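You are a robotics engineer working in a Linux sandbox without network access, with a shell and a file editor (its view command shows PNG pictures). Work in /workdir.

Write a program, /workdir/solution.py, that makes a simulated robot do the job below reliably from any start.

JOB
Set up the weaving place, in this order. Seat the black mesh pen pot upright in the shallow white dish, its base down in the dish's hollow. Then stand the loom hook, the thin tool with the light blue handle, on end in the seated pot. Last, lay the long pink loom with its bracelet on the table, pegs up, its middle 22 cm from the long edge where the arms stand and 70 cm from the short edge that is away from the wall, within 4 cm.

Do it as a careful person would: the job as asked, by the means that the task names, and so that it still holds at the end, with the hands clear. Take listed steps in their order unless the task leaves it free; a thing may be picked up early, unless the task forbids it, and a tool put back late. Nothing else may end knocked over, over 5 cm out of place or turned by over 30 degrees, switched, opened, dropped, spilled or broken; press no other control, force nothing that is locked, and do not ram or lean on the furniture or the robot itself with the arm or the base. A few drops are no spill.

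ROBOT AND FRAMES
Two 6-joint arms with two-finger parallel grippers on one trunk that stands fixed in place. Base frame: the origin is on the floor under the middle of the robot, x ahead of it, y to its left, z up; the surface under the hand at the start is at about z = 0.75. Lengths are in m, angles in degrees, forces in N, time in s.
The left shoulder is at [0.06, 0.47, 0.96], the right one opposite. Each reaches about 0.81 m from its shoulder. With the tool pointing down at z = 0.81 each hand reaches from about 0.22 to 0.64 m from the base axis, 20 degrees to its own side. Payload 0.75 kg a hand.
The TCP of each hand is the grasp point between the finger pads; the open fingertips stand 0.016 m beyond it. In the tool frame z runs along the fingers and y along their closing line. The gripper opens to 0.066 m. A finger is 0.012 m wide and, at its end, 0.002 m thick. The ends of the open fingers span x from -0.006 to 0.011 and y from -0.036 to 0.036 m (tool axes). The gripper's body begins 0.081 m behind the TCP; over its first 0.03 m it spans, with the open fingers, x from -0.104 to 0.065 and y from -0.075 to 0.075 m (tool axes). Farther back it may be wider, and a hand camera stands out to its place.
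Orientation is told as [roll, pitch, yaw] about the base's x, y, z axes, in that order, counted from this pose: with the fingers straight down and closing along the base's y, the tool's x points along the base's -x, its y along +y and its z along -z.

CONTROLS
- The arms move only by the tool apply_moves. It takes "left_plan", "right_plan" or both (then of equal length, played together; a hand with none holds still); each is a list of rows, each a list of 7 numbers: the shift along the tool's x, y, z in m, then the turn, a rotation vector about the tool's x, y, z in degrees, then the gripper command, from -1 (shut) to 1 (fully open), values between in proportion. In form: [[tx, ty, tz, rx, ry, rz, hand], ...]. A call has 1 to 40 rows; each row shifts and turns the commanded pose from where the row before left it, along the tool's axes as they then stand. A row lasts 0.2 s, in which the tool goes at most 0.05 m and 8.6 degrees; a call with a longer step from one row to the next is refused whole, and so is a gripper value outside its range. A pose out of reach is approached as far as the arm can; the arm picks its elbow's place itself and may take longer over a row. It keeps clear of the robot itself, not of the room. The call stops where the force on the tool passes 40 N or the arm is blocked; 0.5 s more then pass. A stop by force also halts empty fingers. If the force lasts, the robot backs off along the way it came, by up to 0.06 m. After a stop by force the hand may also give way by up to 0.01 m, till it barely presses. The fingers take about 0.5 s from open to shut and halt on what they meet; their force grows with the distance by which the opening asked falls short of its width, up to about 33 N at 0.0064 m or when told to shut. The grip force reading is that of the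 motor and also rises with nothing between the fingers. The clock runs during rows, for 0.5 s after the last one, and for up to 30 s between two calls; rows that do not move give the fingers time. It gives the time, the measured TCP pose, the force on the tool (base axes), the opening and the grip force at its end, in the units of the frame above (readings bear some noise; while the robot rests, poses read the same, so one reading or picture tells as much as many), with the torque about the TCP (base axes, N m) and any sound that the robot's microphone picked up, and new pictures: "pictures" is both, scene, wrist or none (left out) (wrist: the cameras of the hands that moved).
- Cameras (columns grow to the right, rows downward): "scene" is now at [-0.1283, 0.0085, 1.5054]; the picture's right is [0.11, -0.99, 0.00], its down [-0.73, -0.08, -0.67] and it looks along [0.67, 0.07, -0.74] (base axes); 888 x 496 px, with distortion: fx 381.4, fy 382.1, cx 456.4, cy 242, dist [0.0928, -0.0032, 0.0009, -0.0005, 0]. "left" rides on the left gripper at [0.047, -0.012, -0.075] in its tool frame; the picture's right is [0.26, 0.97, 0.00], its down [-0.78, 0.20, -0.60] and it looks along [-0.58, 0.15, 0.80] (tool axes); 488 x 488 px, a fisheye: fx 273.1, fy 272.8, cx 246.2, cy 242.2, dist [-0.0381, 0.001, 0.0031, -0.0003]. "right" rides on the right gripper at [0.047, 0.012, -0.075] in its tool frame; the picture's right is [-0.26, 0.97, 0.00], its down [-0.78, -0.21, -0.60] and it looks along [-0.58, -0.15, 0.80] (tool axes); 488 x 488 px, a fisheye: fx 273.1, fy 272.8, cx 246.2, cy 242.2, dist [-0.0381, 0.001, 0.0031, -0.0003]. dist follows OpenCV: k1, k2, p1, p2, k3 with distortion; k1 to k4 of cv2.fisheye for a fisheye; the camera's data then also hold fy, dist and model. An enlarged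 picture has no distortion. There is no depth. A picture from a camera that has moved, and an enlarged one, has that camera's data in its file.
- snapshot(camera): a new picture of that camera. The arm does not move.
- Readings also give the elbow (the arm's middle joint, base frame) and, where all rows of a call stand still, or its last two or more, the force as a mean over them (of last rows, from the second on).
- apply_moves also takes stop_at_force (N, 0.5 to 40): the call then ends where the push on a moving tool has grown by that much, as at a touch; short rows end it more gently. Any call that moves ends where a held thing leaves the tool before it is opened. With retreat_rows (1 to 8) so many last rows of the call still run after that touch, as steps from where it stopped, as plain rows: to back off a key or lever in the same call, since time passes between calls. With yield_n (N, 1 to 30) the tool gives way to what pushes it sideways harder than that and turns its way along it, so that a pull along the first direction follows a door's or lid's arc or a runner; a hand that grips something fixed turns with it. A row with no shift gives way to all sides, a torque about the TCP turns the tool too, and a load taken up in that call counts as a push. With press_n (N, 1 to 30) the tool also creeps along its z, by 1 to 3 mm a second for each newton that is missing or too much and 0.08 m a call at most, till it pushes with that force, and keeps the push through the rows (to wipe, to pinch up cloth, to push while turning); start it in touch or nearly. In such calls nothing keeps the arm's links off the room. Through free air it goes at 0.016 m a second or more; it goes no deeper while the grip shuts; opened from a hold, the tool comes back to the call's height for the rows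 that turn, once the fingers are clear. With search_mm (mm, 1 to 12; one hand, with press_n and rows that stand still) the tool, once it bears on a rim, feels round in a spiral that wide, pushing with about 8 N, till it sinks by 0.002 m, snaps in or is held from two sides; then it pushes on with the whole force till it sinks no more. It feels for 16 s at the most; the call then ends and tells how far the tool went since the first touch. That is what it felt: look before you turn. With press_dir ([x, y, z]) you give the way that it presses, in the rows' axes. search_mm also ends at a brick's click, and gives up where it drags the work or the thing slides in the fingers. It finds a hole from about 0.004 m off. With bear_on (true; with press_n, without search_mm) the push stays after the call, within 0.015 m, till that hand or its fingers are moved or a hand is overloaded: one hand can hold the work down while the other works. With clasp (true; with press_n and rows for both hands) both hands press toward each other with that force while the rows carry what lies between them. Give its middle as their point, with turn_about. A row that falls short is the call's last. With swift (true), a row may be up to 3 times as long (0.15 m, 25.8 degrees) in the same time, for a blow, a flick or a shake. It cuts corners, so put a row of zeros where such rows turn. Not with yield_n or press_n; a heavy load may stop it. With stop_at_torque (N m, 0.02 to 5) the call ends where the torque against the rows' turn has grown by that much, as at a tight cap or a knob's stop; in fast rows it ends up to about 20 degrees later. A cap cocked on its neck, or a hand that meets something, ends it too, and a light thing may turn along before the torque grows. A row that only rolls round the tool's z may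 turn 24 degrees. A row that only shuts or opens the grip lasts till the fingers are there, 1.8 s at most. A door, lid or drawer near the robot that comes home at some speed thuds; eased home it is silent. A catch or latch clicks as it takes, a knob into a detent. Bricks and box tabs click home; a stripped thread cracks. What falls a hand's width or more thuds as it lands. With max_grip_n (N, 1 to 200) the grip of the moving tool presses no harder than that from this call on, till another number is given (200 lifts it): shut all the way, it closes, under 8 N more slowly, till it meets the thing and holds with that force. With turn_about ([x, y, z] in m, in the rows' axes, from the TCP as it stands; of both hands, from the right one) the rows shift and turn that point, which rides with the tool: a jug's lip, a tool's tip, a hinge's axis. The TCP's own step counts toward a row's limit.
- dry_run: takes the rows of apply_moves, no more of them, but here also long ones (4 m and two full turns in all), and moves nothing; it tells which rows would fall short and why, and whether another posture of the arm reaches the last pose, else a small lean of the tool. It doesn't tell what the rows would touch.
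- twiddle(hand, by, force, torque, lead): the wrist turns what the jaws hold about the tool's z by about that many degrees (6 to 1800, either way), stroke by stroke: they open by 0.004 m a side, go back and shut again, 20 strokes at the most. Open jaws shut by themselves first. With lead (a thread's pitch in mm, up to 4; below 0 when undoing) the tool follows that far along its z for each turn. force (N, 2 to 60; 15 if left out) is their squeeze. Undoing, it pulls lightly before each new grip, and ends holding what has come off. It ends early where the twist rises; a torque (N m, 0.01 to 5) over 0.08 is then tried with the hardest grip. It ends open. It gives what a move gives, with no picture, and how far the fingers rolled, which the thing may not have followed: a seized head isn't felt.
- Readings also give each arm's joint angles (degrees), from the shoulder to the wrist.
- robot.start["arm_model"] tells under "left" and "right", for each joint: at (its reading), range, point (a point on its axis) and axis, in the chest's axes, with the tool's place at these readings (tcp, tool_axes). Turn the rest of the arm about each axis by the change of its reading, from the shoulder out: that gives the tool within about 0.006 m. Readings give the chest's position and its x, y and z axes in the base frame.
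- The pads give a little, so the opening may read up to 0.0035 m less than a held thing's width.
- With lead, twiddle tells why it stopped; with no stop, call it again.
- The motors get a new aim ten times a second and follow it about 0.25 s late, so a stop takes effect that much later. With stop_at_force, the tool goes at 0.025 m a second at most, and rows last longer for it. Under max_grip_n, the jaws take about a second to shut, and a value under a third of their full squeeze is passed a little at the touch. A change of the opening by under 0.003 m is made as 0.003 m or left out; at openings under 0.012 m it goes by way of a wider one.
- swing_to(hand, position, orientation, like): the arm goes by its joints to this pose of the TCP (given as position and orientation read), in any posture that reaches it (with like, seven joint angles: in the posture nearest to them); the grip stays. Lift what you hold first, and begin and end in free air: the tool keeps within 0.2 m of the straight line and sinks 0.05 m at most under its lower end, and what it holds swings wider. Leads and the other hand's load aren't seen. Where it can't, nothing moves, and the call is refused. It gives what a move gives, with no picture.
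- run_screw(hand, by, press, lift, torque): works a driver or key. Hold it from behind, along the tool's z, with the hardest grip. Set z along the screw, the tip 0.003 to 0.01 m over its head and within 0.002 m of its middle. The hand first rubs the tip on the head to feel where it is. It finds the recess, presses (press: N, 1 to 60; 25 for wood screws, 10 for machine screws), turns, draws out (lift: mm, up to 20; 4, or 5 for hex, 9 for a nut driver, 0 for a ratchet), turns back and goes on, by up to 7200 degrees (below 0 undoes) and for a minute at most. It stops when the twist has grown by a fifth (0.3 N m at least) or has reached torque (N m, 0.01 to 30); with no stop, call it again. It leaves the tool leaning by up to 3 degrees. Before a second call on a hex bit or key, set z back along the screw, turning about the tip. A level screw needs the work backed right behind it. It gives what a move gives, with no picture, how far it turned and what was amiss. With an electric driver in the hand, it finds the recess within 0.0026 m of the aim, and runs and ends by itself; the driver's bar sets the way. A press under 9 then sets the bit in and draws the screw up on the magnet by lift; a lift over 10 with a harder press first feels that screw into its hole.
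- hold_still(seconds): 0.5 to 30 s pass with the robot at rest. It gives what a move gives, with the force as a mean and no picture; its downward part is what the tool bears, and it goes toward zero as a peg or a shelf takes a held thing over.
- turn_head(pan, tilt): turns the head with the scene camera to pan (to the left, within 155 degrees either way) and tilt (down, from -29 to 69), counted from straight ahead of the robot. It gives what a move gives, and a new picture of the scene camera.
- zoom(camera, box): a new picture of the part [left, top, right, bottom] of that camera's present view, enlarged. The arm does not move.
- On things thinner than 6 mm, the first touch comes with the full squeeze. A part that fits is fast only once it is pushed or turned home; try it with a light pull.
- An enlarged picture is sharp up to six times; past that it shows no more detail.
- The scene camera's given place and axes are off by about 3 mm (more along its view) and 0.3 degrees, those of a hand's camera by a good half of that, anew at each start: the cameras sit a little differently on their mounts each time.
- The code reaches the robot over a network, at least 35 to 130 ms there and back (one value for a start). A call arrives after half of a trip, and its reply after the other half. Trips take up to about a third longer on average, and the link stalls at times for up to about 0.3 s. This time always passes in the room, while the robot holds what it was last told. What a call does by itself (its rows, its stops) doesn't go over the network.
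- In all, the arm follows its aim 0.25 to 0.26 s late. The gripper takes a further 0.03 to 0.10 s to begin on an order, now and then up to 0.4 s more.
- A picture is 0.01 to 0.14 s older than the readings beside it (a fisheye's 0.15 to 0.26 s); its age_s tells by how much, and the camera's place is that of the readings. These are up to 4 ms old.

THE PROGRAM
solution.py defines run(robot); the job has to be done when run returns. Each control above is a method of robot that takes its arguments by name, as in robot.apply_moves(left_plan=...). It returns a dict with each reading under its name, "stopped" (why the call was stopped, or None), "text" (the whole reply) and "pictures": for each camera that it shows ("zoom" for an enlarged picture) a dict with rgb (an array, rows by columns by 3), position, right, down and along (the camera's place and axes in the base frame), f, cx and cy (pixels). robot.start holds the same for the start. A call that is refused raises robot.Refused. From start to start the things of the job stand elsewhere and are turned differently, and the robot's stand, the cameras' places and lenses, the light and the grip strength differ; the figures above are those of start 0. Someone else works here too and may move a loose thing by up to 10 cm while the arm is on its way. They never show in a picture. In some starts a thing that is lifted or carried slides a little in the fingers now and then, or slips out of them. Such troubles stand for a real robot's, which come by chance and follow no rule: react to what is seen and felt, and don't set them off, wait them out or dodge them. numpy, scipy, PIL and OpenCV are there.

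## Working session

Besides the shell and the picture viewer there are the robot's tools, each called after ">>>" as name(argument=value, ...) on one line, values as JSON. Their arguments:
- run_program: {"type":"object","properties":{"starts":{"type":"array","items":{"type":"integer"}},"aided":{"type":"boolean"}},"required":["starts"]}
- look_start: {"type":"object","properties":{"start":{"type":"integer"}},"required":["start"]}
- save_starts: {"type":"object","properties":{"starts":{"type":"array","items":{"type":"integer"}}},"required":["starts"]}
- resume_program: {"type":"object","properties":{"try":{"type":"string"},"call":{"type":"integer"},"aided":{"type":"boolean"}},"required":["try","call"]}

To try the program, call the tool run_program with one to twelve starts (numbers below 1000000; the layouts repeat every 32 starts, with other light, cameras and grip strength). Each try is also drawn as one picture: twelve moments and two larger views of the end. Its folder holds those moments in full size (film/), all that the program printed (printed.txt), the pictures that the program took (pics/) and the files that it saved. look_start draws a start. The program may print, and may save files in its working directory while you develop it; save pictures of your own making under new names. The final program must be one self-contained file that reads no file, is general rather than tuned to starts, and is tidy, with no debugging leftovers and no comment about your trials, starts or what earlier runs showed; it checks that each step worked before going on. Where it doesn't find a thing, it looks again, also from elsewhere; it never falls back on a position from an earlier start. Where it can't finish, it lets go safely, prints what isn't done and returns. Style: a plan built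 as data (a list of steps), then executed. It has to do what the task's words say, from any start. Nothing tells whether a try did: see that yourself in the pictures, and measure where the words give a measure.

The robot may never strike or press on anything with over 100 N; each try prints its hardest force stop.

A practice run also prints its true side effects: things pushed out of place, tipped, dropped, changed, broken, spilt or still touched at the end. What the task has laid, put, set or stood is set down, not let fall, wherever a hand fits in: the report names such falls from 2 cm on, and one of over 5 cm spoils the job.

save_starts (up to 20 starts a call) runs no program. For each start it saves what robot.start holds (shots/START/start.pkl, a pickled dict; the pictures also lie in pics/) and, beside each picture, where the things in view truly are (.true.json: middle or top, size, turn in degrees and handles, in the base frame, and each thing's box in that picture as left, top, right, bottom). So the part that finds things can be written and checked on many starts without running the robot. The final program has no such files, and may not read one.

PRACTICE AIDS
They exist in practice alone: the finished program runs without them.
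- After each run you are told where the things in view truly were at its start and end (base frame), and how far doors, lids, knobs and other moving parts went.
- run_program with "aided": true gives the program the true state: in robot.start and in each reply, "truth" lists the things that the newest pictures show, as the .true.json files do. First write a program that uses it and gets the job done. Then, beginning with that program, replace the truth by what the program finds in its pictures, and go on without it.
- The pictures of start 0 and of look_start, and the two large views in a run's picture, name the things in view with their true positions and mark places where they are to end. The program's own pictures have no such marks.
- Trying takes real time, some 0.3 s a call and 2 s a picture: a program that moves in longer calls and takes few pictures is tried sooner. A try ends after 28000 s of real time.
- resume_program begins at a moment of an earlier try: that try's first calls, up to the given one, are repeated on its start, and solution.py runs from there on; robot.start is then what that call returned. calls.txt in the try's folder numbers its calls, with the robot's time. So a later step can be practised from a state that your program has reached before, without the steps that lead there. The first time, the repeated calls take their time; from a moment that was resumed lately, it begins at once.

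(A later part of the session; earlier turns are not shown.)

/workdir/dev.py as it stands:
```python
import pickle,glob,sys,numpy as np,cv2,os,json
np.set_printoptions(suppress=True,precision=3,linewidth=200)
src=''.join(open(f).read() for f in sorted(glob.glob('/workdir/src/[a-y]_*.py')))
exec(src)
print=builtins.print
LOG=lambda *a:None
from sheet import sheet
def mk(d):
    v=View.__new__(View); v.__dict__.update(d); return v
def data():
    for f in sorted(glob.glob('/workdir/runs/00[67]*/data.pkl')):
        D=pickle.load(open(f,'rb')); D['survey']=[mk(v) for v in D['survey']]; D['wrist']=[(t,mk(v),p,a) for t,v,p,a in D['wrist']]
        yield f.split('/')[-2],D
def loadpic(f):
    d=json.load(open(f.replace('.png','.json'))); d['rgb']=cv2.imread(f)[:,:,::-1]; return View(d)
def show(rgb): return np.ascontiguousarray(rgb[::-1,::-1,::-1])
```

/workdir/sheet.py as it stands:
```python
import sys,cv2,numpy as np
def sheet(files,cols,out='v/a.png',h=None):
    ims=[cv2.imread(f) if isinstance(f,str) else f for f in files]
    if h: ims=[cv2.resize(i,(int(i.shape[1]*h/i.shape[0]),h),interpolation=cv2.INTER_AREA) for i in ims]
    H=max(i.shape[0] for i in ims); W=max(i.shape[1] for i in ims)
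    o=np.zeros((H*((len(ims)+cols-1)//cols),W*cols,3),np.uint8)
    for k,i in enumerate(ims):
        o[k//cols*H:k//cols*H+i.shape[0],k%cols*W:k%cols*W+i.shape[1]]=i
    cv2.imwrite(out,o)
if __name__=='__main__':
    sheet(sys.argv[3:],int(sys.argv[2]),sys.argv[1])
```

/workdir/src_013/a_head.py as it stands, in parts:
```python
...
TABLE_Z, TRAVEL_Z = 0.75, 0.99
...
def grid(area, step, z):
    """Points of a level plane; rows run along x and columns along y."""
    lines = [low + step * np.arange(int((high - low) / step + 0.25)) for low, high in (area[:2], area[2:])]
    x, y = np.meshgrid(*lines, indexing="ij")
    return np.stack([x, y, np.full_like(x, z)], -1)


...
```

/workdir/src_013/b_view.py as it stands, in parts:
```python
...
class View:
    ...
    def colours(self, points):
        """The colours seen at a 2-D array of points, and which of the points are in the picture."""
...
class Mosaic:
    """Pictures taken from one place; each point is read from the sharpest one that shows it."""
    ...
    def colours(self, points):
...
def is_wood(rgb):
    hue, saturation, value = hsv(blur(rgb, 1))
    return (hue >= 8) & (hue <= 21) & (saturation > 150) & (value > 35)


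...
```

>>> run_program(starts=[1,6,10,25,15,29], aided=true)

```text
start 1: the program ran to its end; ended at 207 s after 168 calls; force stops 0; side effects: none; picture: runs/015_start1/film.png
truly, at the start (base frame, m): pen pot middle [0.522, 0.166, 0.799], turned 99.0 degrees; dish top [0.36, 0.025, 0.758], turned -90.0 degrees; loom hook middle [0.367, -0.431, 0.756], turned -176.0 degrees; pot top [0.522, 0.166, 0.754], turned 99.0 degrees; pink peg loom middle [0.37, -0.118, 0.765], turned -27.0 degrees; craft table top [0.58, -0.19, 0.75], turned -90.0 degrees; letter bead middle [0.414, -0.21, 0.762], turned -169.0 degrees; letter bead middle [0.404, -0.211, 0.761], turned -65.0 degrees; letter bead middle [0.422, -0.208, 0.762], turned 10.0 degrees; letter bead middle [0.398, -0.215, 0.761], turned 116.0 degrees; letter bead middle [0.416, -0.218, 0.762], turned -61.0 degrees; letter bead middle [0.408, -0.218, 0.761], turned -2.0 degrees; letter bead middle [0.409, -0.224, 0.762], turned 0.0 degrees; letter bead middle [0.4, -0.223, 0.761], turned -83.0 degrees; starburst bracelet middle [0.37, -0.12, 0.774], turned -27.0 degrees; letter bead middle [0.403, -0.23, 0.762], turned -88.0 degrees
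truly, at the end (base frame, m): pen pot middle [0.36, 0.025, 0.814], turned 80.0 degrees; dish top [0.36, 0.025, 0.758], turned -89.0 degrees; loom hook middle [0.355, 0.029, 0.828], turned -33.0 degrees; pot top [0.361, 0.024, 0.769], turned 80.0 degrees; pink peg loom middle [0.516, -0.035, 0.765], turned -51.0 degrees; craft table top [0.58, -0.19, 0.75], turned -90.0 degrees; pencil middle [0.33, -0.53, 0.753], turned 180.0 degrees; clay pendant middle [0.388, -0.524, 0.753], turned -30.0 degrees; bead bowl middle [0.385, 0.36, 0.773], turned -90.0 degrees; felt dauber middle [0.465, -0.49, 0.782], turned -90.0 degrees; clay pendant middle [0.37, -0.604, 0.753], turned -130.0 degrees; bead scale middle [0.45, 0.535, 0.759], turned 90.0 degrees; gel pot lid middle [0.375, -0.675, 0.775], turned 90.0 degrees; blue lid middle [0.535, 0.385, 0.813], turned -90.0 degrees; pot of glazing gel middle [0.375, -0.675, 0.763], turned 90.0 degrees; tub of blue beads middle [0.535, 0.385, 0.783], turned -90.0 degrees
truly, parts that move: clear key slides from 0 (shut) to 2 (open) mm: -0 at the start, -0 to -0 on the way, -0 at the end; count key slides from 0 (shut) to 2 (open) mm: -0 at the start, -0 to -0 on the way, -0 at the end
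Trouble: the right arm stopped: stopped in row 5 (right hand): the held thing left the tool; the commanded pose is now the measured one

start 6: the program ran to its end; ended at 260 s after 204 calls; force stops 0; side effects: none; picture: runs/015_start6/film.png
truly, at the start (base frame, m): pen pot middle [0.603, 0.067, 0.799], turned 75.0 degrees; dish top [0.41, 0.025, 0.758], turned -90.0 degrees; loom hook middle [0.39, -0.352, 0.756], turned -90.0 degrees; pot top [0.603, 0.067, 0.754], turned 75.0 degrees; pink peg loom middle [0.42, -0.118, 0.765], turned -27.0 degrees; craft table top [0.63, -0.19, 0.75], turned -90.0 degrees; starburst bracelet middle [0.42, -0.12, 0.774], turned -27.0 degrees; loom band middle [0.471, -0.256, 0.764], turned -101.0 degrees; loom band middle [0.463, -0.26, 0.761], turned -88.0 degrees; loom band middle [0.487, -0.211, 0.756], turned -82.0 degrees; loom band middle [0.496, -0.246, 0.757], turned -81.0 degrees; loom band middle [0.495, -0.25, 0.758], turned -80.0 degrees; loom band middle [0.467, -0.285, 0.753], turned -80.0 degrees; loom band middle [0.475, -0.292, 0.754], turned -81.0 degrees; letter bead middle [0.467, -0.311, 0.755], turned 54.0 degrees; loom band middle [0.503, -0.283, 0.754], turned -80.0 degrees
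truly, at the end (base frame, m): pen pot middle [0.41, 0.024, 0.814], turned 62.0 degrees; dish top [0.41, 0.025, 0.758], turned -90.0 degrees; loom hook middle [0.408, 0.03, 0.828], turned -48.0 degrees; pot top [0.411, 0.024, 0.769], turned 62.0 degrees; pink peg loom middle [0.565, -0.041, 0.765], turned -39.0 degrees; craft table top [0.63, -0.19, 0.75], turned -90.0 degrees; pencil middle [0.38, -0.53, 0.753], turned 180.0 degrees; clay pendant middle [0.438, -0.524, 0.753], turned -30.0 degrees; bead bowl middle [0.435, 0.36, 0.773], turned -90.0 degrees; clay pendant middle [0.42, -0.604, 0.753], turned -130.0 degrees; felt dauber middle [0.515, -0.49, 0.782], turned -90.0 degrees; gel pot lid middle [0.425, -0.675, 0.775], turned 90.0 degrees; bead scale middle [0.5, 0.535, 0.759], turned 90.0 degrees; pot of glazing gel middle [0.425, -0.675, 0.763], turned 90.0 degrees; blue lid middle [0.585, 0.385, 0.813], turned -90.0 degrees; rubber band middle [0.377, 0.217, 0.751]
truly, parts that move: count key slides from 0 (shut) to 2 (open) mm: -0 at the start, -0 to -0 on the way, -0 at the end; clear key slides from 0 (shut) to 2 (open) mm: -0 at the start, -0 to -0 on the way, -0 at the end; ink pad lid turns from 0 (shut) to 180 (open) degrees: 180 at the start, 180 to 180 on the way, 180 at the end
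Trouble: the right arm stopped: stopped in row 4 (right hand): the held thing left the tool; the commanded pose is now the measured one
Trouble: the right arm stopped: stopped in row 4 (right hand): the held thing left the tool; the commanded pose is now the measured one

start 10: the program ran to its end; ended at 167 s after 141 calls; force stops 0; side effects: none; picture: runs/015_start10/film.png
truly, at the start (base frame, m): pen pot middle [0.59, 0.043, 0.799], turned -63.0 degrees; dish top [0.41, 0.025, 0.758], turned -90.0 degrees; loom hook middle [0.39, -0.352, 0.756], turned -90.0 degrees; pink peg loom middle [0.42, -0.118, 0.765], turned -27.0 degrees; craft table top [0.63, -0.19, 0.75], turned -90.0 degrees; starburst bracelet middle [0.42, -0.12, 0.774], turned -27.0 degrees; bead scale middle [0.5, 0.535, 0.759], turned 90.0 degrees; clear bead box middle [0.525, -0.295, 0.76], turned -80.0 degrees; bead scale tare button middle [0.586, 0.59, 0.769], slid to -0.0 (shut 0.0, open 0.002); bead dish middle [0.41, 0.025, 0.762], turned -90.0 degrees; bead bowl middle [0.435, 0.36, 0.773], turned -90.0 degrees; felt dauber middle [0.515, -0.49, 0.782], turned -90.0 degrees; bead box lid middle [0.664, -0.27, 0.759], turned to 186.0 degrees (shut 0.0, open 186.0); rubber band middle [0.375, 0.102, 0.751]; rubber band middle [0.404, 0.102, 0.751]; blue lid middle [0.585, 0.385, 0.813], turned -90.0 degrees
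truly, at the end (base frame, m): pen pot middle [0.41, 0.025, 0.814], turned -73.0 degrees; dish top [0.41, 0.025, 0.758], turned -90.0 degrees; loom hook middle [0.406, 0.029, 0.828], turned -45.0 degrees; pot top [0.41, 0.025, 0.769], turned -73.0 degrees; pink peg loom middle [0.57, -0.036, 0.765], turned -35.0 degrees; craft table top [0.63, -0.19, 0.75], turned -90.0 degrees; pencil middle [0.38, -0.53, 0.753], turned 180.0 degrees; clay pendant middle [0.438, -0.525, 0.753], turned -30.0 degrees; bead bowl middle [0.435, 0.36, 0.773], turned -90.0 degrees; clay pendant middle [0.42, -0.604, 0.753], turned -130.0 degrees; felt dauber middle [0.515, -0.49, 0.782], turned -90.0 degrees; gel pot lid middle [0.425, -0.675, 0.775], turned 90.0 degrees; bead scale middle [0.5, 0.535, 0.759], turned 90.0 degrees; pot of glazing gel middle [0.425, -0.675, 0.763], turned 90.0 degrees; blue lid middle [0.585, 0.385, 0.813], turned -90.0 degrees; rubber band middle [0.377, 0.217, 0.751]
truly, parts that move: bead scale tare button slides from 0 (shut) to 2 (open) mm: -0 at the start, -0 to -0 on the way, -0 at the end; bead box lid turns from 0 (shut) to 186 (open) degrees: 186 at the start, 186 to 186 on the way, 186 at the end; count key slides from 0 (shut) to 2 (open) mm: -0 at the start, -0 to -0 on the way, -0 at the end; clear key slides from 0 (shut) to 2 (open) mm: -0 at the start, -0 to -0 on the way, -0 at the end; ink pad lid turns from 0 (shut) to 180 (open) degrees: 180 at the start, 180 to 180 on the way, 180 at the end

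start 25: the program ran to its end; ended at 279 s after 226 calls; force stops 0; side effects: none; picture: runs/015_start25/film.png
truly, at the start (base frame, m): pen pot middle [0.656, 0.089, 0.799], turned 170.0 degrees; dish top [0.41, 0.025, 0.758], turned -90.0 degrees; loom hook middle [0.39, -0.352, 0.756], turned -90.0 degrees; pot top [0.656, 0.089, 0.754], turned 170.0 degrees; pink peg loom middle [0.42, -0.118, 0.765], turned -27.0 degrees; craft table top [0.63, -0.19, 0.75], turned -90.0 degrees; loom band middle [0.457, -0.25, 0.761], turned -86.0 degrees; loom band middle [0.471, -0.256, 0.764], turned -101.0 degrees; loom band middle [0.464, -0.25, 0.761], turned -93.0 degrees; loom band middle [0.463, -0.26, 0.761], turned -88.0 degrees; starburst bracelet middle [0.42, -0.12, 0.774], turned -27.0 degrees; loom band middle [0.475, -0.292, 0.754], turned -81.0 degrees; loom band middle [0.503, -0.283, 0.754], turned -80.0 degrees; letter bead middle [0.48, -0.329, 0.755], turned 137.0 degrees; clear bead box middle [0.525, -0.295, 0.76], turned -80.0 degrees; rubber band middle [0.512, -0.313, 0.753]
truly, at the end (base frame, m): pen pot middle [0.41, 0.024, 0.814], turned 144.0 degrees; dish top [0.41, 0.025, 0.758], turned -91.0 degrees; loom hook middle [0.409, 0.029, 0.827], turned -61.0 degrees; pot top [0.411, 0.025, 0.769], turned 144.0 degrees; pink peg loom middle [0.57, -0.04, 0.765], turned -39.0 degrees; craft table top [0.63, -0.19, 0.75], turned -90.0 degrees; pencil middle [0.38, -0.53, 0.753], turned 180.0 degrees; bead bowl middle [0.435, 0.36, 0.773], turned -90.0 degrees; clay pendant middle [0.438, -0.525, 0.753], turned -30.0 degrees; clay pendant middle [0.42, -0.604, 0.753], turned -130.0 degrees; felt dauber middle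 [0.515, -0.49, 0.782], turned -90.0 degrees; bead scale middle [0.5, 0.535, 0.759], turned 90.0 degrees; gel pot lid middle [0.425, -0.675, 0.775], turned 90.0 degrees; pot of glazing gel middle [0.425, -0.675, 0.763], turned 90.0 degrees; blue lid middle [0.585, 0.385, 0.813], turned -90.0 degrees; rubber band middle [0.377, 0.217, 0.751]
truly, parts that move: clear key slides from 0 (shut) to 2 (open) mm: -0 at the start, -0 to -0 on the way, -0 at the end; count key slides from 0 (shut) to 2 (open) mm: -0 at the start, -0 to -0 on the way, -0 at the end; ink pad lid turns from 0 (shut) to 180 (open) degrees: 180 at the start, 180 to 180 on the way, 180 at the end
Trouble: the right arm stopped: stopped in row 4 (right hand): the held thing left the tool; the commanded pose is now the measured one
Trouble: the fingers missed the hook
Trouble: the right arm stopped: stopped in row 3 (right hand): the held thing left the tool; the commanded pose is now the measured one

start 15: the program ran to its end; ended at 199 s after 146 calls; force stops 0; side effects: none; picture: runs/015_start15/film.png
truly, at the start (base frame, m): pen pot middle [0.594, -0.017, 0.799], turned 16.0 degrees; dish top [0.36, 0.025, 0.758], turned -90.0 degrees; loom hook middle [0.336, -0.37, 0.756], turned 81.0 degrees; pink peg loom middle [0.37, -0.118, 0.765], turned -27.0 degrees; craft table top [0.58, -0.19, 0.75], turned -90.0 degrees; loom band middle [0.421, -0.256, 0.764], turned -101.0 degrees; loom band middle [0.407, -0.25, 0.761], turned -86.0 degrees; starburst bracelet middle [0.37, -0.12, 0.774], turned -27.0 degrees; loom band middle [0.441, -0.215, 0.756], turned -80.0 degrees; loom band middle [0.446, -0.246, 0.757], turned -81.0 degrees; loom band middle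 [0.417, -0.285, 0.753], turned -80.0 degrees; loom band middle [0.425, -0.292, 0.754], turned -81.0 degrees; loom band middle [0.463, -0.278, 0.753], turned -81.0 degrees; clear bead box middle [0.475, -0.295, 0.76], turned -80.0 degrees; rubber band middle [0.462, -0.313, 0.753]; rubber band middle [0.436, -0.349, 0.753]
truly, at the end (base frame, m): pen pot middle [0.361, 0.025, 0.814], turned 40.0 degrees; dish top [0.361, 0.025, 0.758], turned -90.0 degrees; loom hook middle [0.354, 0.027, 0.828], turned -41.0 degrees; pot top [0.364, 0.027, 0.769], turned 40.0 degrees; pink peg loom middle [0.517, -0.047, 0.765], turned -43.0 degrees; craft table top [0.58, -0.19, 0.75], turned -90.0 degrees; pencil middle [0.33, -0.53, 0.753], turned 180.0 degrees; clay pendant middle [0.388, -0.524, 0.753], turned -30.0 degrees; bead bowl middle [0.385, 0.36, 0.773], turned -90.0 degrees; felt dauber middle [0.465, -0.49, 0.782], turned -90.0 degrees; clay pendant middle [0.37, -0.604, 0.753], turned -130.0 degrees; bead scale middle [0.45, 0.535, 0.759], turned 90.0 degrees; gel pot lid middle [0.375, -0.675, 0.775], turned 90.0 degrees; blue lid middle [0.535, 0.385, 0.813], turned -90.0 degrees; pot of glazing gel middle [0.375, -0.675, 0.763], turned 90.0 degrees; tub of blue beads middle [0.535, 0.385, 0.783], turned -90.0 degrees
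truly, parts that move: ink pad lid turns from 0 (shut) to 180 (open) degrees: 180 at the start, 180 to 180 on the way, 180 at the end; bead box lid turns from 0 (shut) to 186 (open) degrees: 186 at the start, 186 to 186 on the way, 186 at the end; count key slides from 0 (shut) to 2 (open) mm: -0 at the start, -0 to -0 on the way, -0 at the end; clear key slides from 0 (shut) to 2 (open) mm: -0 at the start, -0 to -0 on the way, -0 at the end

start 29: the program ran to its end; ended at 213 s after 169 calls; force stops 0; side effects: none; picture: runs/015_start29/film.png
truly, at the start (base frame, m): pen pot middle [0.575, 0.002, 0.799], turned -147.0 degrees; dish top [0.36, 0.025, 0.758], turned -90.0 degrees; loom hook middle [0.34, -0.352, 0.756], turned -90.0 degrees; pink peg loom middle [0.37, -0.118, 0.765], turned -27.0 degrees; craft table top [0.58, -0.19, 0.75], turned -90.0 degrees; count key middle [0.434, 0.148, 0.78], slid to -0.0 (shut 0.0, open 0.002); starburst bracelet middle [0.37, -0.12, 0.774], turned -27.0 degrees; rubber band middle [0.325, 0.102, 0.751]; rubber band middle [0.354, 0.102, 0.751]; rubber band middle [0.328, 0.124, 0.751]; rubber band middle [0.354, 0.124, 0.751]; clear key middle [0.436, 0.18, 0.78], slid to -0.0 (shut 0.0, open 0.002); rubber band middle [0.326, 0.147, 0.751]; rubber band middle [0.353, 0.146, 0.751]; bead dish middle [0.36, 0.025, 0.762], turned -90.0 degrees; band counter middle [0.42, 0.16, 0.764], turned 90.0 degrees
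truly, at the end (base frame, m): pen pot middle [0.36, 0.025, 0.814], turned -122.0 degrees; dish top [0.36, 0.025, 0.758], turned -90.0 degrees; loom hook middle [0.352, 0.023, 0.827], turned -33.0 degrees; pot top [0.363, 0.028, 0.769], turned -122.0 degrees; pink peg loom middle [0.516, -0.042, 0.765], turned -38.0 degrees; craft table top [0.58, -0.19, 0.75], turned -90.0 degrees; pencil middle [0.33, -0.53, 0.753], turned 180.0 degrees; clay pendant middle [0.388, -0.524, 0.753], turned -30.0 degrees; bead bowl middle [0.385, 0.36, 0.773], turned -90.0 degrees; felt dauber middle [0.465, -0.49, 0.782], turned -90.0 degrees; clay pendant middle [0.37, -0.604, 0.753], turned -130.0 degrees; bead scale middle [0.45, 0.535, 0.759], turned 90.0 degrees; gel pot lid middle [0.375, -0.675, 0.775], turned 90.0 degrees; blue lid middle [0.535, 0.385, 0.813], turned -90.0 degrees; pot of glazing gel middle [0.375, -0.675, 0.763], turned 90.0 degrees; tub of blue beads middle [0.535, 0.385, 0.783], turned -90.0 degrees
truly, parts that move: count key slides from 0 (shut) to 2 (open) mm: -0 at the start, -0 to -0 on the way, -0 at the end; clear key slides from 0 (shut) to 2 (open) mm: -0 at the start, -0 to -0 on the way, -0 at the end; ink pad lid turns from 0 (shut) to 180 (open) degrees: 180 at the start, 180 to 180 on the way, 180 at the end
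Trouble: the pot is no longer where it was
```

```bash
cd /workdir && for s in 1 6 25; do echo == $s; grep -n -B4 -A1 "STOP\|missed" runs/015_start$s/log.txt | cut -c1-170 | grep -v STOP; done; grep -H "TRUTH pot \|TRUTH hook down\|TRUTH loom down" runs/015*/log.txt | cut -c6-150
```

```text
== 1
113-   touched 0.459 [-5.36, -7.14, 9.37]
114-   move 144.2 right [ 0.375 -0.122  0.771] [18.1 -8.8 -6.2] err [-1.4 -1.  -0.8] [-0.7 -0.1 -0.3] open 0.065
115-   closed 0.046 32.4
116-   move 147.4 right [ 0.386 -0.128  0.773] [17.9 -9.2 -7.8] err [ 0.5 -1.1  0.1] [-0.1  0.  -0.5] open 0.046
118-Trouble: the right arm stopped: stopped in row 5 (right hand): the held thing left the tool; the commanded pose is now the measured one
== 6
71-   move 89.6 right [ 0.393 -0.296  0.768] [  0.5   0.7 -64.4] err [-1.1 -0.5 -1.6] [-0.5  0.1  0.3] open 0.028
72-   move 90.8 right [ 0.393 -0.296  0.768] [  0.5   0.7 -64.4] err [-1.3 -0.3 -1.6] [-0.5  0.1  0.3] open 0.028
73-   closed 0.011 27.9
74-   TRUTH hook taken est-true [ 2.7  4.1 -1.8] tilt 0 yaw -90.0 [0.75, 0.762]
76-Trouble: the right arm stopped: stopped in row 4 (right hand): the held thing left the tool; the commanded pose is now the measured one
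--
100-   move 132.1 right [ 0.398 -0.296  0.768] [  0.4   0.5 -61.8] err [-1.  -0.2 -1.5] [-0.4 -0.1  0. ] open 0.028
101-   move 133.3 right [ 0.398 -0.296  0.768] [  0.4   0.5 -61.8] err [ 0.3  0.6 -0.6] [ 0.1 -0.1 -0. ] open 0.028
102-   closed 0.011 28.0
103-   TRUTH hook taken est-true [ 2.2  4.1 -1.7] tilt 0 yaw -94.0 [0.75, 0.762]
105-Trouble: the right arm stopped: stopped in row 4 (right hand): the held thing left the tool; the commanded pose is now the measured one
== 25
63-   move 80.9 right [ 0.392 -0.301  0.769] [  1.5   5.  -64.5] err [-1.  -1.1 -0.9] [-0.4 -0.  -0.1] open 0.028
64-   closed 0.011 25.4
65-   TRUTH hook taken est-true [ 2.1 -0.2 -2.6] tilt 0 yaw -89.0 [0.75, 0.762]
66-   move 83.8 right [ 0.391 -0.301  0.799] [  1.5   5.  -64.5] err [ 0.8  0.1 -0.1] [-0.3 -0.1 -0.1] open 0.011
68-Trouble: the right arm stopped: stopped in row 4 (right hand): the held thing left the tool; the commanded pose is now the measured one
--
90-   move 119.9 right [ 0.44  -0.292  0.766] [  1.4   5.2 -54.2] err [ 7.6  4.1 16.8] [2.3 0.1 0.3] open 0.027
91-   touched 14.756 [-0.56, 0.48, 26.59]
92-   move 121.0 right [ 0.44  -0.292  0.785] [  1.4   5.2 -54.2] err [ 0.5 -2.1 -0.6] [-0.2  0.2 -0.1] open 0.028
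93-   closed 0.0 19.3
94:Trouble: the fingers missed the hook
95-   move 128.6 right [ 0.44  -0.294  0.99 ] [  1.4   5.2 -54.2] err [ 0.3 -0.2  0.6] [-0.   0.4  0.4] open 0.024
--
116-   touched 3.458 [3.35, 2.9, 12.39]
117-   move 156.9 right [ 0.441 -0.292  0.773] [  1.4   5.1 -54.2] err [-0.7 -0.2 -1.1] [-0.3  0.  -0.1] open 0.028
118-   closed 0.01 25.0
119-   TRUTH hook taken est-true [ 3.1  0.2 -1.6] tilt 180 yaw -102.0 [0.75, 0.762]
121-Trouble: the right arm stopped: stopped in row 3 (right hand): the held thing left the tool; the commanded pose is now the measured one
015_start1/log.txt:   TRUTH pot est-true [ 6.9  1.9 -0. ] tilt 0 yaw 99.0 [0.75, 0.848]
015_start1/log.txt:   TRUTH pot down est-true [ 5.6  2.6 -0.1] tilt 1 yaw 80.0 [0.765, 0.864]
015_start1/log.txt:   TRUTH pot est-true [ 4.7  0.7 -0. ] tilt 2 yaw 80.0 [0.763, 0.865]
015_start1/log.txt:   TRUTH hook down est-true [5.8 1.9 0.3] tilt 88 yaw -36.0 [0.767, 0.911]
015_start1/log.txt:   TRUTH pot est-true [ 5.2  1.  -0. ] tilt 2 yaw 80.0 [0.763, 0.865]
015_start1/log.txt:   TRUTH pot est-true [ 5.5  1.3 -0. ] tilt 2 yaw 80.0 [0.763, 0.865]
015_start1/log.txt:   TRUTH loom down est-true [8.8 0.7 0. ] tilt 0 yaw -51.0 [0.75, 0.78]
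015_start1/log.txt:   TRUTH pot est-true [ 5.5  1.3 -0. ] tilt 2 yaw 80.0 [0.763, 0.865]
015_start10/log.txt:   TRUTH pot est-true [ 9.8  2.3 -0. ] tilt 0 yaw -63.0 [0.75, 0.848]
015_start10/log.txt:   TRUTH pot down est-true [8.2 2.5 0.5] tilt 0 yaw -73.0 [0.765, 0.863]
015_start10/log.txt:   TRUTH pot est-true [ 7.6  2.1 -0. ] tilt 0 yaw -73.0 [0.765, 0.863]
015_start10/log.txt:   TRUTH hook down est-true [ 6.   5.2 -0.1] tilt 88 yaw -46.0 [0.768, 0.912]
015_start10/log.txt:   TRUTH pot est-true [ 7.3  1.8 -0. ] tilt 0 yaw -73.0 [0.765, 0.863]
015_start10/log.txt:   TRUTH loom down est-true [10.9  1.5 -1. ] tilt 0 yaw -35.0 [0.75, 0.781]
015_start10/log.txt:   TRUTH pot est-true [ 7.8  1.5 -0. ] tilt 0 yaw -73.0 [0.765, 0.863]
015_start15/log.txt:   TRUTH pot est-true [ 0.8  1.6 -0. ] tilt 0 yaw 16.0 [0.75, 0.848]
015_start15/log.txt:   TRUTH pot down est-true [0.7 0.6 0.2] tilt 1 yaw 40.0 [0.767, 0.866]
015_start15/log.txt:   TRUTH pot est-true [ 1.   1.3 -0.1] tilt 4 yaw 41.0 [0.762, 0.866]
015_start15/log.txt:   TRUTH hook down est-true [ 1.4  3.1 -2.2] tilt 88 yaw -41.0 [0.769, 0.913]
015_start15/log.txt:   TRUTH pot est-true [ 2.1  2.6 -0.2] tilt 4 yaw 41.0 [0.762, 0.866]
015_start15/log.txt:   TRUTH loom down est-true [6.1 5.5 0. ] tilt 0 yaw -43.0 [0.75, 0.78]
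015_start15/log.txt:   TRUTH pot est-true [ 2.5  1.5 -0.2] tilt 4 yaw 40.0 [0.761, 0.866]
015_start25/log.txt:   TRUTH pot est-true [-0.  -0.5 -0. ] tilt 0 yaw 170.0 [0.75, 0.848]
015_start25/log.txt:   TRUTH pot down est-true [-0.5 -2.1 -0.7] tilt 1 yaw 145.0 [0.765, 0.864]
015_start25/log.txt:   TRUTH pot est-true [ 0.3 -1.9 -0. ] tilt 1 yaw 144.0 [0.764, 0.864]
015_start25/log.txt:   TRUTH pot est-true [ 0.4 -1.5 -0. ] tilt 1 yaw 144.0 [0.764, 0.864]
015_start25/log.txt:   TRUTH pot est-true [ 0.9 -1.5 -0. ] tilt 1 yaw 144.0 [0.764, 0.864]
015_start25/log.txt:   TRUTH pot est-true [ 0.2 -1.9 -0. ] tilt 1 yaw 144.0 [0.764, 0.864]
015_start25/log.txt:   TRUTH hook down est-true [-1.2  0.8 -4.9] tilt 93 yaw -47.0 [0.772, 0.915]
015_start25/log.txt:   TRUTH pot est-true [ 0.6 -1.6 -0. ] tilt 1 yaw 144.0 [0.764, 0.864]
015_start25/log.txt:   TRUTH loom down est-true [ 1.2 -0.7  0. ] tilt 0 yaw -39.0 [0.75, 0.78]
015_start25/log.txt:   TRUTH pot est-true [ 1.1 -0.6 -0. ] tilt 1 yaw 144.0 [0.764, 0.864]
015_start29/log.txt:   TRUTH pot est-true [-2.2 -0.2 -0. ] tilt 0 yaw -147.0 [0.75, 0.848]
015_start29/log.txt:   TRUTH pot est-true [-1.5 -0.7 -0. ] tilt 0 yaw -149.0 [0.75, 0.848]
015_start29/log.txt:   TRUTH pot down est-true [-2.9 -1.2  0.9] tilt 1 yaw -122.0 [0.765, 0.865]
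015_start29/log.txt:   TRUTH pot est-true [-3.9 -0.1 -0.3] tilt 6 yaw -122.0 [0.76, 0.868]
015_start29/log.txt:   TRUTH hook down est-true [-2.9  0.8  0.3] tilt 88 yaw -38.0 [0.767, 0.911]
015_start29/log.txt:   TRUTH pot est-true [-2.6 -0.1 -0.2] tilt 6 yaw -122.0 [0.76, 0.868]
015_start29/log.txt:   TRUTH loom down est-true [2.2 3.5 0. ] tilt 0 yaw -38.0 [0.75, 0.78]
015_start29/log.txt:   TRUTH pot est-true [-2.5 -0.3 -0.2] tilt 6 yaw -122.0 [0.76, 0.867]
015_start6/log.txt:   TRUTH pot est-true [ 3.5  5.6 -0. ] tilt 0 yaw 75.0 [0.75, 0.848]
015_start6/log.txt:   TRUTH pot down est-true [1.6 4.2 0.8] tilt 1 yaw 62.0 [0.765, 0.864]
015_start6/log.txt:   TRUTH pot est-true [ 1.4  4.1 -0. ] tilt 1 yaw 63.0 [0.764, 0.864]
015_start6/log.txt:   TRUTH pot est-true [ 2.3  4.2 -0. ] tilt 1 yaw 63.0 [0.764, 0.864]
015_start6/log.txt:   TRUTH pot est-true [ 0.5  3.8 -0. ] tilt 1 yaw 63.0 [0.764, 0.864]
015_start6/log.txt:   TRUTH hook down est-true [-1.1  5.5 -1.5] tilt 88 yaw -43.0 [0.767, 0.911]
015_start6/log.txt:   TRUTH pot est-true [ 0.5  3.5 -0. ] tilt 1 yaw 63.0 [0.764, 0.864]
015_start6/log.txt:   TRUTH loom down est-true [5.3 8.4 0. ] tilt 0 yaw -39.0 [0.75, 0.78]
015_start6/log.txt:   TRUTH pot est-true [ 1.1  4.5 -0. ] tilt 1 yaw 62.0 [0.764, 0.864]
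```

```bash
cd /workdir && for s in 15 29 1; do echo == $s; grep -B9 -A6 "TRUTH pot down" runs/015_start$s/log.txt | cut -c1-170; done; ls runs/015_start29/pics | tr '\n' ' ' | cut -c1-1500
```

```text
== 15
   dish fits [np.float64(0.5)]
   dish [0.256 0.222 0.   ]
   move 60.7 right [0.396 0.011 0.87 ] [45.2  0.  -4.3] err [ 0.2 -0.  -1.4] [-0.4  0.   0.2] open 0.007
   look right True [2.317 0.09  2.891] [-0.053 -1.832  3.646]
   trace_pot [0.4 0.4] [0.4  0.33 0.36 0.49 0.42 0.39] [-3.3 -3.9  0.1] [-0.2  0. ]
   TRUTH held pot est-true [1.2 0.4 0.8] tilt 0 yaw 40.0 [0.777, 0.875]
   engaged 0.021 Pot(foot=array([0.069, 0.036, 0.057]), axis=array([-0.726, -0.002, -0.688]))
   move 64.9 right [0.398 0.011 0.862] [44.6  0.  -3.8] err [-0.7 -0.2 -2.1] [-0.2 -0.1  0.3] open 0.007
   move 66.1 right [0.398 0.011 0.854] [44.6  0.  -3.8] err [0.6 1.1 3.3] [ 0.4  0.  -0. ] open 0.007
   TRUTH pot down est-true [0.7 0.6 0.2] tilt 1 yaw 40.0 [0.767, 0.866]
   move 69.9 right [0.398 0.011 0.908] [44.6  0.  -3.8] err [ 0.7 -1.2 -1.9] [-0.5  0.2 -0. ] open 0.032
   move 72.5 right [0.399 0.01  0.99 ] [44.6  0.  -3.8] err [-1.  -0.2 -1.7] [-0.3  0.1  0. ] open 0.032
   dish fits [np.float64(0.6), np.float64(0.22), np.float64(0.18)]
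   trace_pot [0.43] [0.36 0.56 0.36] [-0.7  2.  -0. ] [-3.4 -2.3]
   seated? [-0.711  2.039 15.   ] [-3.354 -2.296]
   TRUTH pot est-true [ 1.   1.3 -0.1] tilt 4 yaw 41.0 [0.762, 0.866]
== 29
   dish fits [np.float64(0.65)]
   dish [ 0.167  0.038 -0.   ]
   move 79.6 right [0.393 0.013 0.862] [27.9  0.  -9.7] err [ 0.4 -1.7 -3.4] [-0.3  0.   0.1] open 0.004
   look right True [ 1.373  6.12  -0.061] [ 0.427 -0.667 -1.461]
   trace_pot [0.38 0.4 ] [0.36 0.44 0.38 0.4  0.42 0.38] [-1.3 -0.5  0.1] [0.8 0.4]
   TRUTH held pot est-true [-3.9 -0.4  1.4] tilt 0 yaw -123.0 [0.775, 0.873]
   engaged 0.031 Pot(foot=array([0.041, 0.045, 0.066]), axis=array([-0.474, -0.107, -0.874]))
   move 83.4 right [0.394 0.014 0.854] [ 28.4   0.  -10.6] err [ 0.9 -0.9 -2.4] [-0.   0.1 -0. ] open 0.004
   move 84.6 right [0.394 0.014 0.846] [ 28.4   0.  -10.6] err [-0.1  1.   3. ] [ 0.3  0.  -0.1] open 0.004
   TRUTH pot down est-true [-2.9 -1.2  0.9] tilt 1 yaw -122.0 [0.765, 0.865]
   move 88.6 right [0.394 0.015 0.904] [ 28.4   0.  -10.6] err [-0.6  1.2 -2. ] [-0.1 -0.1  0.2] open 0.028
   move 91.1 right [0.394 0.016 0.99 ] [ 28.4   0.  -10.6] err [ 0.5 -0.1 -1.5] [-0.1 -0.1 -0.3] open 0.028
   dish fits [np.float64(0.97), np.float64(0.18), np.float64(0.17)]
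   trace_pot [0.46] [0.46 0.44 0.49] [ 1.2  2.7 -0. ] [-4.5 -3.8]
   seated? [ 1.157  2.721 15.   ] [-4.508 -3.799]
   TRUTH pot est-true [-3.9 -0.1 -0.3] tilt 6 yaw -122.0 [0.76, 0.868]
== 1
   dish fits [np.float64(0.79)]
   dish [-0.084 -0.209 -0.   ]
   move 40.8 left [0.395 0.047 0.861] [25.9  0.   7.8] err [ 0.5 -0.4 -0.5] [-0.3  0.   0. ] open 0.006
   look left True [ 0.989 -1.252  7.865] [ 0.165 -2.779 -5.898]
   trace_pot [0.37 0.38] [0.22 0.33 0.28 0.44 0.47 0.51] [-1.   0.4  0.2] [1.3 0.1]
   TRUTH held pot est-true [5.2 3.1 0.8] tilt 0 yaw 82.0 [0.778, 0.877]
   engaged 0.032 Pot(foot=array([ 0.04 , -0.037,  0.069]), axis=array([-0.486,  0.033, -0.873]))
   move 45.1 left [0.396 0.045 0.853] [26.3  0.  10.1] err [0.6 0.3 0.2] [-0.2  0.1  0.5] open 0.006
   move 46.5 left [0.396 0.045 0.845] [26.3  0.  10.1] err [-0.3  0.1  1.9] [-0.1  0.   0. ] open 0.006
   TRUTH pot down est-true [ 5.6  2.6 -0.1] tilt 1 yaw 80.0 [0.765, 0.864]
   move 50.0 left [0.395 0.045 0.901] [26.3  0.  10.1] err [-0.1 -0.4 -1.9] [-0.1 -0.2 -0.2] open 0.03
   move 51.8 left [0.395 0.044 0.99 ] [26.3  0.  10.1] err [ 0.3 -0.  -0.5] [-0.2 -0.2 -0.1] open 0.03
   dish fits [np.float64(0.97), np.float64(0.24), np.float64(0.14)]
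   trace_pot [0.53] [0.44 0.49 0.65] [-0.9 -2.1  0. ] [-0.7  1.8]
   seated? [-0.875 -2.108 15.   ] [-0.66  1.85]
   TRUTH pot est-true [ 4.7  0.7 -0. ] tilt 2 yaw 80.0 [0.763, 0.865]
000_left.json 000_left.png 000_right.json 000_right.png 000_scene.json 000_scene.png 003_scene.json 003_scene.png 005_scene.json 005_scene.png 006_zoom.json 006_zoom.png 007_zoom.json 007_zoom.png 008_zoom.json 008_zoom.png 009_zoom.json 009_zoom.png 010_zoom.json 010_zoom.png 011_scene.json 011_scene.png 013_left.json 013_left.png 016_left.json 016_left.png 017_zoom.json 017_zoom.png 019_left.json 019_left.png 020_zoom.json 020_zoom.png 025_scene.json 025_scene.png 027_scene.json 027_scene.png 028_zoom.json 028_zoom.png 029_zoom.json 029_zoom.png 030_zoom.json 030_zoom.png 031_zoom.json 031_zoom.png 032_zoom.json 032_zoom.png 035_right.json 035_right.png 039_right.json 039_right.png 043_scene.json 043_scene.png 045_right.json 045_right.png 048_right.json 048_right.png 049_zoom.json 049_zoom.png 051_right.json 051_right.png 052_zoom.json 052_zoom.png 060_right.json 060_right.png 061_zoom.json 061_zoom.png 062_scene.json 062_scene.png 066_right.json 066_right.png 067_zoom.json 067_zoom.png 068_scene.json 068_scene.png 070_right.json 070_right.png 071_zoom.json 071_zoom.png 072_scene.json 072_scene.png 075_scene.json 075_scene.png 082_scene.json 082_scene.png 084_scene.json 084_scene.png 085_zoom.json 085_zoom.png 086_zoom.json 086_zoom.png 087_zoom.json 087_zoom.png 088_zoom.json 088_zoom.png 089_zoom.json 089_zoom.png 090_scene.json 090_scene.png 091_zoom.json 091_zoom.png 094_left.json 094_left.png 097_right.json 097_right.png 099_right.json 099_right.png 102_right.json 102_
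```

```bash
cd /workdir && sed -n 68,125p runs/015_start25/log.txt | cut -c1-150 | grep -v "STOP\|dish\|trace_pot\|seated"; grep -n "wrist" runs/015_start25/calls.txt | cut -c1-80 | sed -n 7,24p; ls runs/015_start25/pics | grep right.png | tr '\n' ' '
```

```text
Trouble: the right arm stopped: stopped in row 4 (right hand): the held thing left the tool; the commanded pose is now the measured one
   move 88.4 left [0.418 0.213 0.99 ] [ 9.3 22.9 63.9] err [-0.4 -0.1 -0.1] [-0.3 -0.3 -0. ] open 0.066
   move 92.1 right [ 0.392 -0.303  0.99 ] [  1.5   0.  -64.5] err [-0.6 -0.8  4.7] [ 1.   0.1 -0.2] open 0.024
   TRUTH pot est-true [ 0.4 -1.5 -0. ] tilt 1 yaw 144.0 [0.764, 0.864]
   standing cover 0.0 [ 0.006 -0.     0.004] [ 0.222 -0.012  0.975]
Going to stand the loom hook in the pot.
   hook votes -21.864 -20.41 0.085
   move 102.6 left [0.418 0.214 0.99 ] [ 9.1 22.1 63.2] err [0.2 1.1 0.2] [-0.3 -0.2  0.2] open 0.066
   look left True [2.229 0.906 0.495] [ 0.551 -1.561  1.277]
   move 107.7 right [ 0.384 -0.318  0.99 ] [  1.5   5.  -54.6] err [-1.3  0.9 -0.1] [ 0.1 -0.1  0.2] open 0.028
   look right True [-2.144 -6.865 -1.821] [-4.893  1.689  4.041]
   move 111.2 right [ 0.442 -0.291  0.868] [  1.3   6.4 -51.1] err [-0.8  0.1  0.5] [ 0.  -0.4 -0.1] open 0.028
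   look right True [-1.351  0.361 -1.558] [-6.39   1.354  1.266]
   trace_hook [((517), (520), 544, 85), ((511), (511), 511, 86)] [-1.726 -1.228 -1.332] [-0.156  0.034  0.012]
   move 114.2 right [ 0.44  -0.292  0.818] [  1.4   5.8 -52.9] err [ 0.6  0.3 -0. ] [ 0.2  0.  -0.2] open 0.028
   look right True [-2.451 -4.821 -1.846] [-5.781  1.558  2.917]
   trace_hook [((517), (520), 544, 86), ((525), (526), 526, 88)] [ 0.188  0.001 -0.224] [ 0.167 -0.034 -0.283]
   move 116.8 right [ 0.44  -0.292  0.803] [  1.4   5.2 -54.2] err [0.7 0.9 0.6] [ 0.2  0.1 -0.1] open 0.028
   move 118.3 right [ 0.44  -0.292  0.776] [  1.4   5.2 -54.2] err [3.  1.6 7.5] [0.8 0.  0.1] open 0.027
   move 119.9 right [ 0.44  -0.292  0.766] [  1.4   5.2 -54.2] err [ 7.6  4.1 16.8] [2.3 0.1 0.3] open 0.027
   touched 14.756 [-0.56, 0.48, 26.59]
   move 121.0 right [ 0.44  -0.292  0.785] [  1.4   5.2 -54.2] err [ 0.5 -2.1 -0.6] [-0.2  0.2 -0.1] open 0.028
   closed 0.0 19.3
Trouble: the fingers missed the hook
   move 128.6 right [ 0.44  -0.294  0.99 ] [  1.4   5.2 -54.2] err [ 0.3 -0.2  0.6] [-0.   0.4  0.4] open 0.024
   TRUTH pot est-true [ 0.9 -1.5 -0. ] tilt 1 yaw 144.0 [0.764, 0.864]
   standing cover 0.0 [ 0.006 -0.     0.004] [ 0.221 -0.014  0.975]
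Going to stand the loom hook in the pot.
   hook votes -20.429 -21.903 0.086
   move 138.8 left [0.418 0.214 0.99 ] [ 9.1 22.1 63. ] err [2.3 1.1 0.3] [ 0.1 -0.2  0.3] open 0.066
   look left True [2.17  0.922 0.517] [ 0.606 -1.515  1.337]
   move 143.8 right [ 0.385 -0.318  0.99 ] [  1.4   5.2 -54.3] err [-0.4 -0.1  0.3] [ 0.  -0.2  0.1] open 0.028
   look right True [-2.514 -6.971 -1.944] [-5.107  1.58   3.645]
   move 147.1 right [ 0.442 -0.291  0.868] [  1.3   6.5 -51.2] err [ 0.2  0.2 -0. ] [-0.  -0.2 -0.2] open 0.028
   look right True [-0.905 -0.57  -1.206] [-6.475  1.335  1.187]
   trace_hook [((507), (508), 526, 86), ((513), (513), 513, 86)] [-1.718 -1.256 -1.407] [ 0.018  0.002 -0.576]
   move 150.1 right [ 0.441 -0.292  0.818] [  1.5   5.8 -53.3] err [ 1.3  0.4 -0.5] [-0.   0.  -0.2] open 0.028
   look right True [-2.044 -5.5   -2.065] [-5.746  1.616  2.89 ]
   trace_hook [((508), (509), 530, 86), ((530), (530), 530, 88)] [ 0.122 -0.018 -0.063] [-0.164  0.034  0.339]
   move 152.7 right [ 0.441 -0.292  0.803] [  1.4   5.1 -54.2] err [ 0.3  0.5 -0. ] [-0.   0.2  0.3] open 0.028
   move 154.2 right [ 0.441 -0.292  0.776] [  1.4   5.1 -54.2] err [2.3 1.6 4.3] [ 0.5  0.1 -0.1] open 0.027
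   move 155.8 right [ 0.441 -0.292  0.766] [  1.4   5.1 -54.2] err [2.4 1.6 5.5] [0.6 0.1 0.1] open 0.028
   touched 3.458 [3.35, 2.9, 12.39]
   move 156.9 right [ 0.441 -0.292  0.773] [  1.4   5.1 -54.2] err [-0.7 -0.2 -1.1] [-0.3  0.  -0.1] open 0.028
   closed 0.01 25.0
   TRUTH hook taken est-true [ 3.1  0.2 -1.6] tilt 180 yaw -102.0 [0.75, 0.762]
Trouble: the right arm stopped: stopped in row 3 (right hand): the held thing left the tool; the commanded pose is now the measured one
   move 165.8 right [ 0.441 -0.293  0.99 ] [  1.4   5.1 -54.2] err [-0.4 -1.   8. ] [ 1.1  0.3 -0.3] open 0.024
000_right.png 065_right.png 067_right.png 070_right.png 101_right.png 104_right.png 106_right.png 132_right.png 134_right.png 136_right.png 164_right.png 166_right.png 168_right.png 214_right.png 216_right.png 218_right.png 230_right.png 
```

```bash
cd /workdir && python - <<'E'
from dev import *
r='runs/015_start25/pics/'
P=sorted(glob.glob(r+'*.png')); names=[os.path.basename(p) for p in P]
ims=[cv2.imread(r+n) for n in ('070_right.png','106_right.png','168_right.png')]
for n in ('070_right.png','106_right.png','168_right.png'):
    i=names.index(n)
    j=max(k for k in range(i) if 'scene' in names[k] and all('zoom' in names[k+m] for m in (1,2,3,4)))
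    M=Mosaic([loadpic(P[j+m]) for m in range(5)])
    rgb,_=M.colours(grid((0.33,0.58,-0.47,-0.2),0.0005,TABLE_Z))
    ims.append(show(rgb)); w=is_wood(rgb); ims.append(show(rgb*w[...,None]))
sheet(ims,5,'v/a.png',h=480)
E
```

```text
(no output)
```

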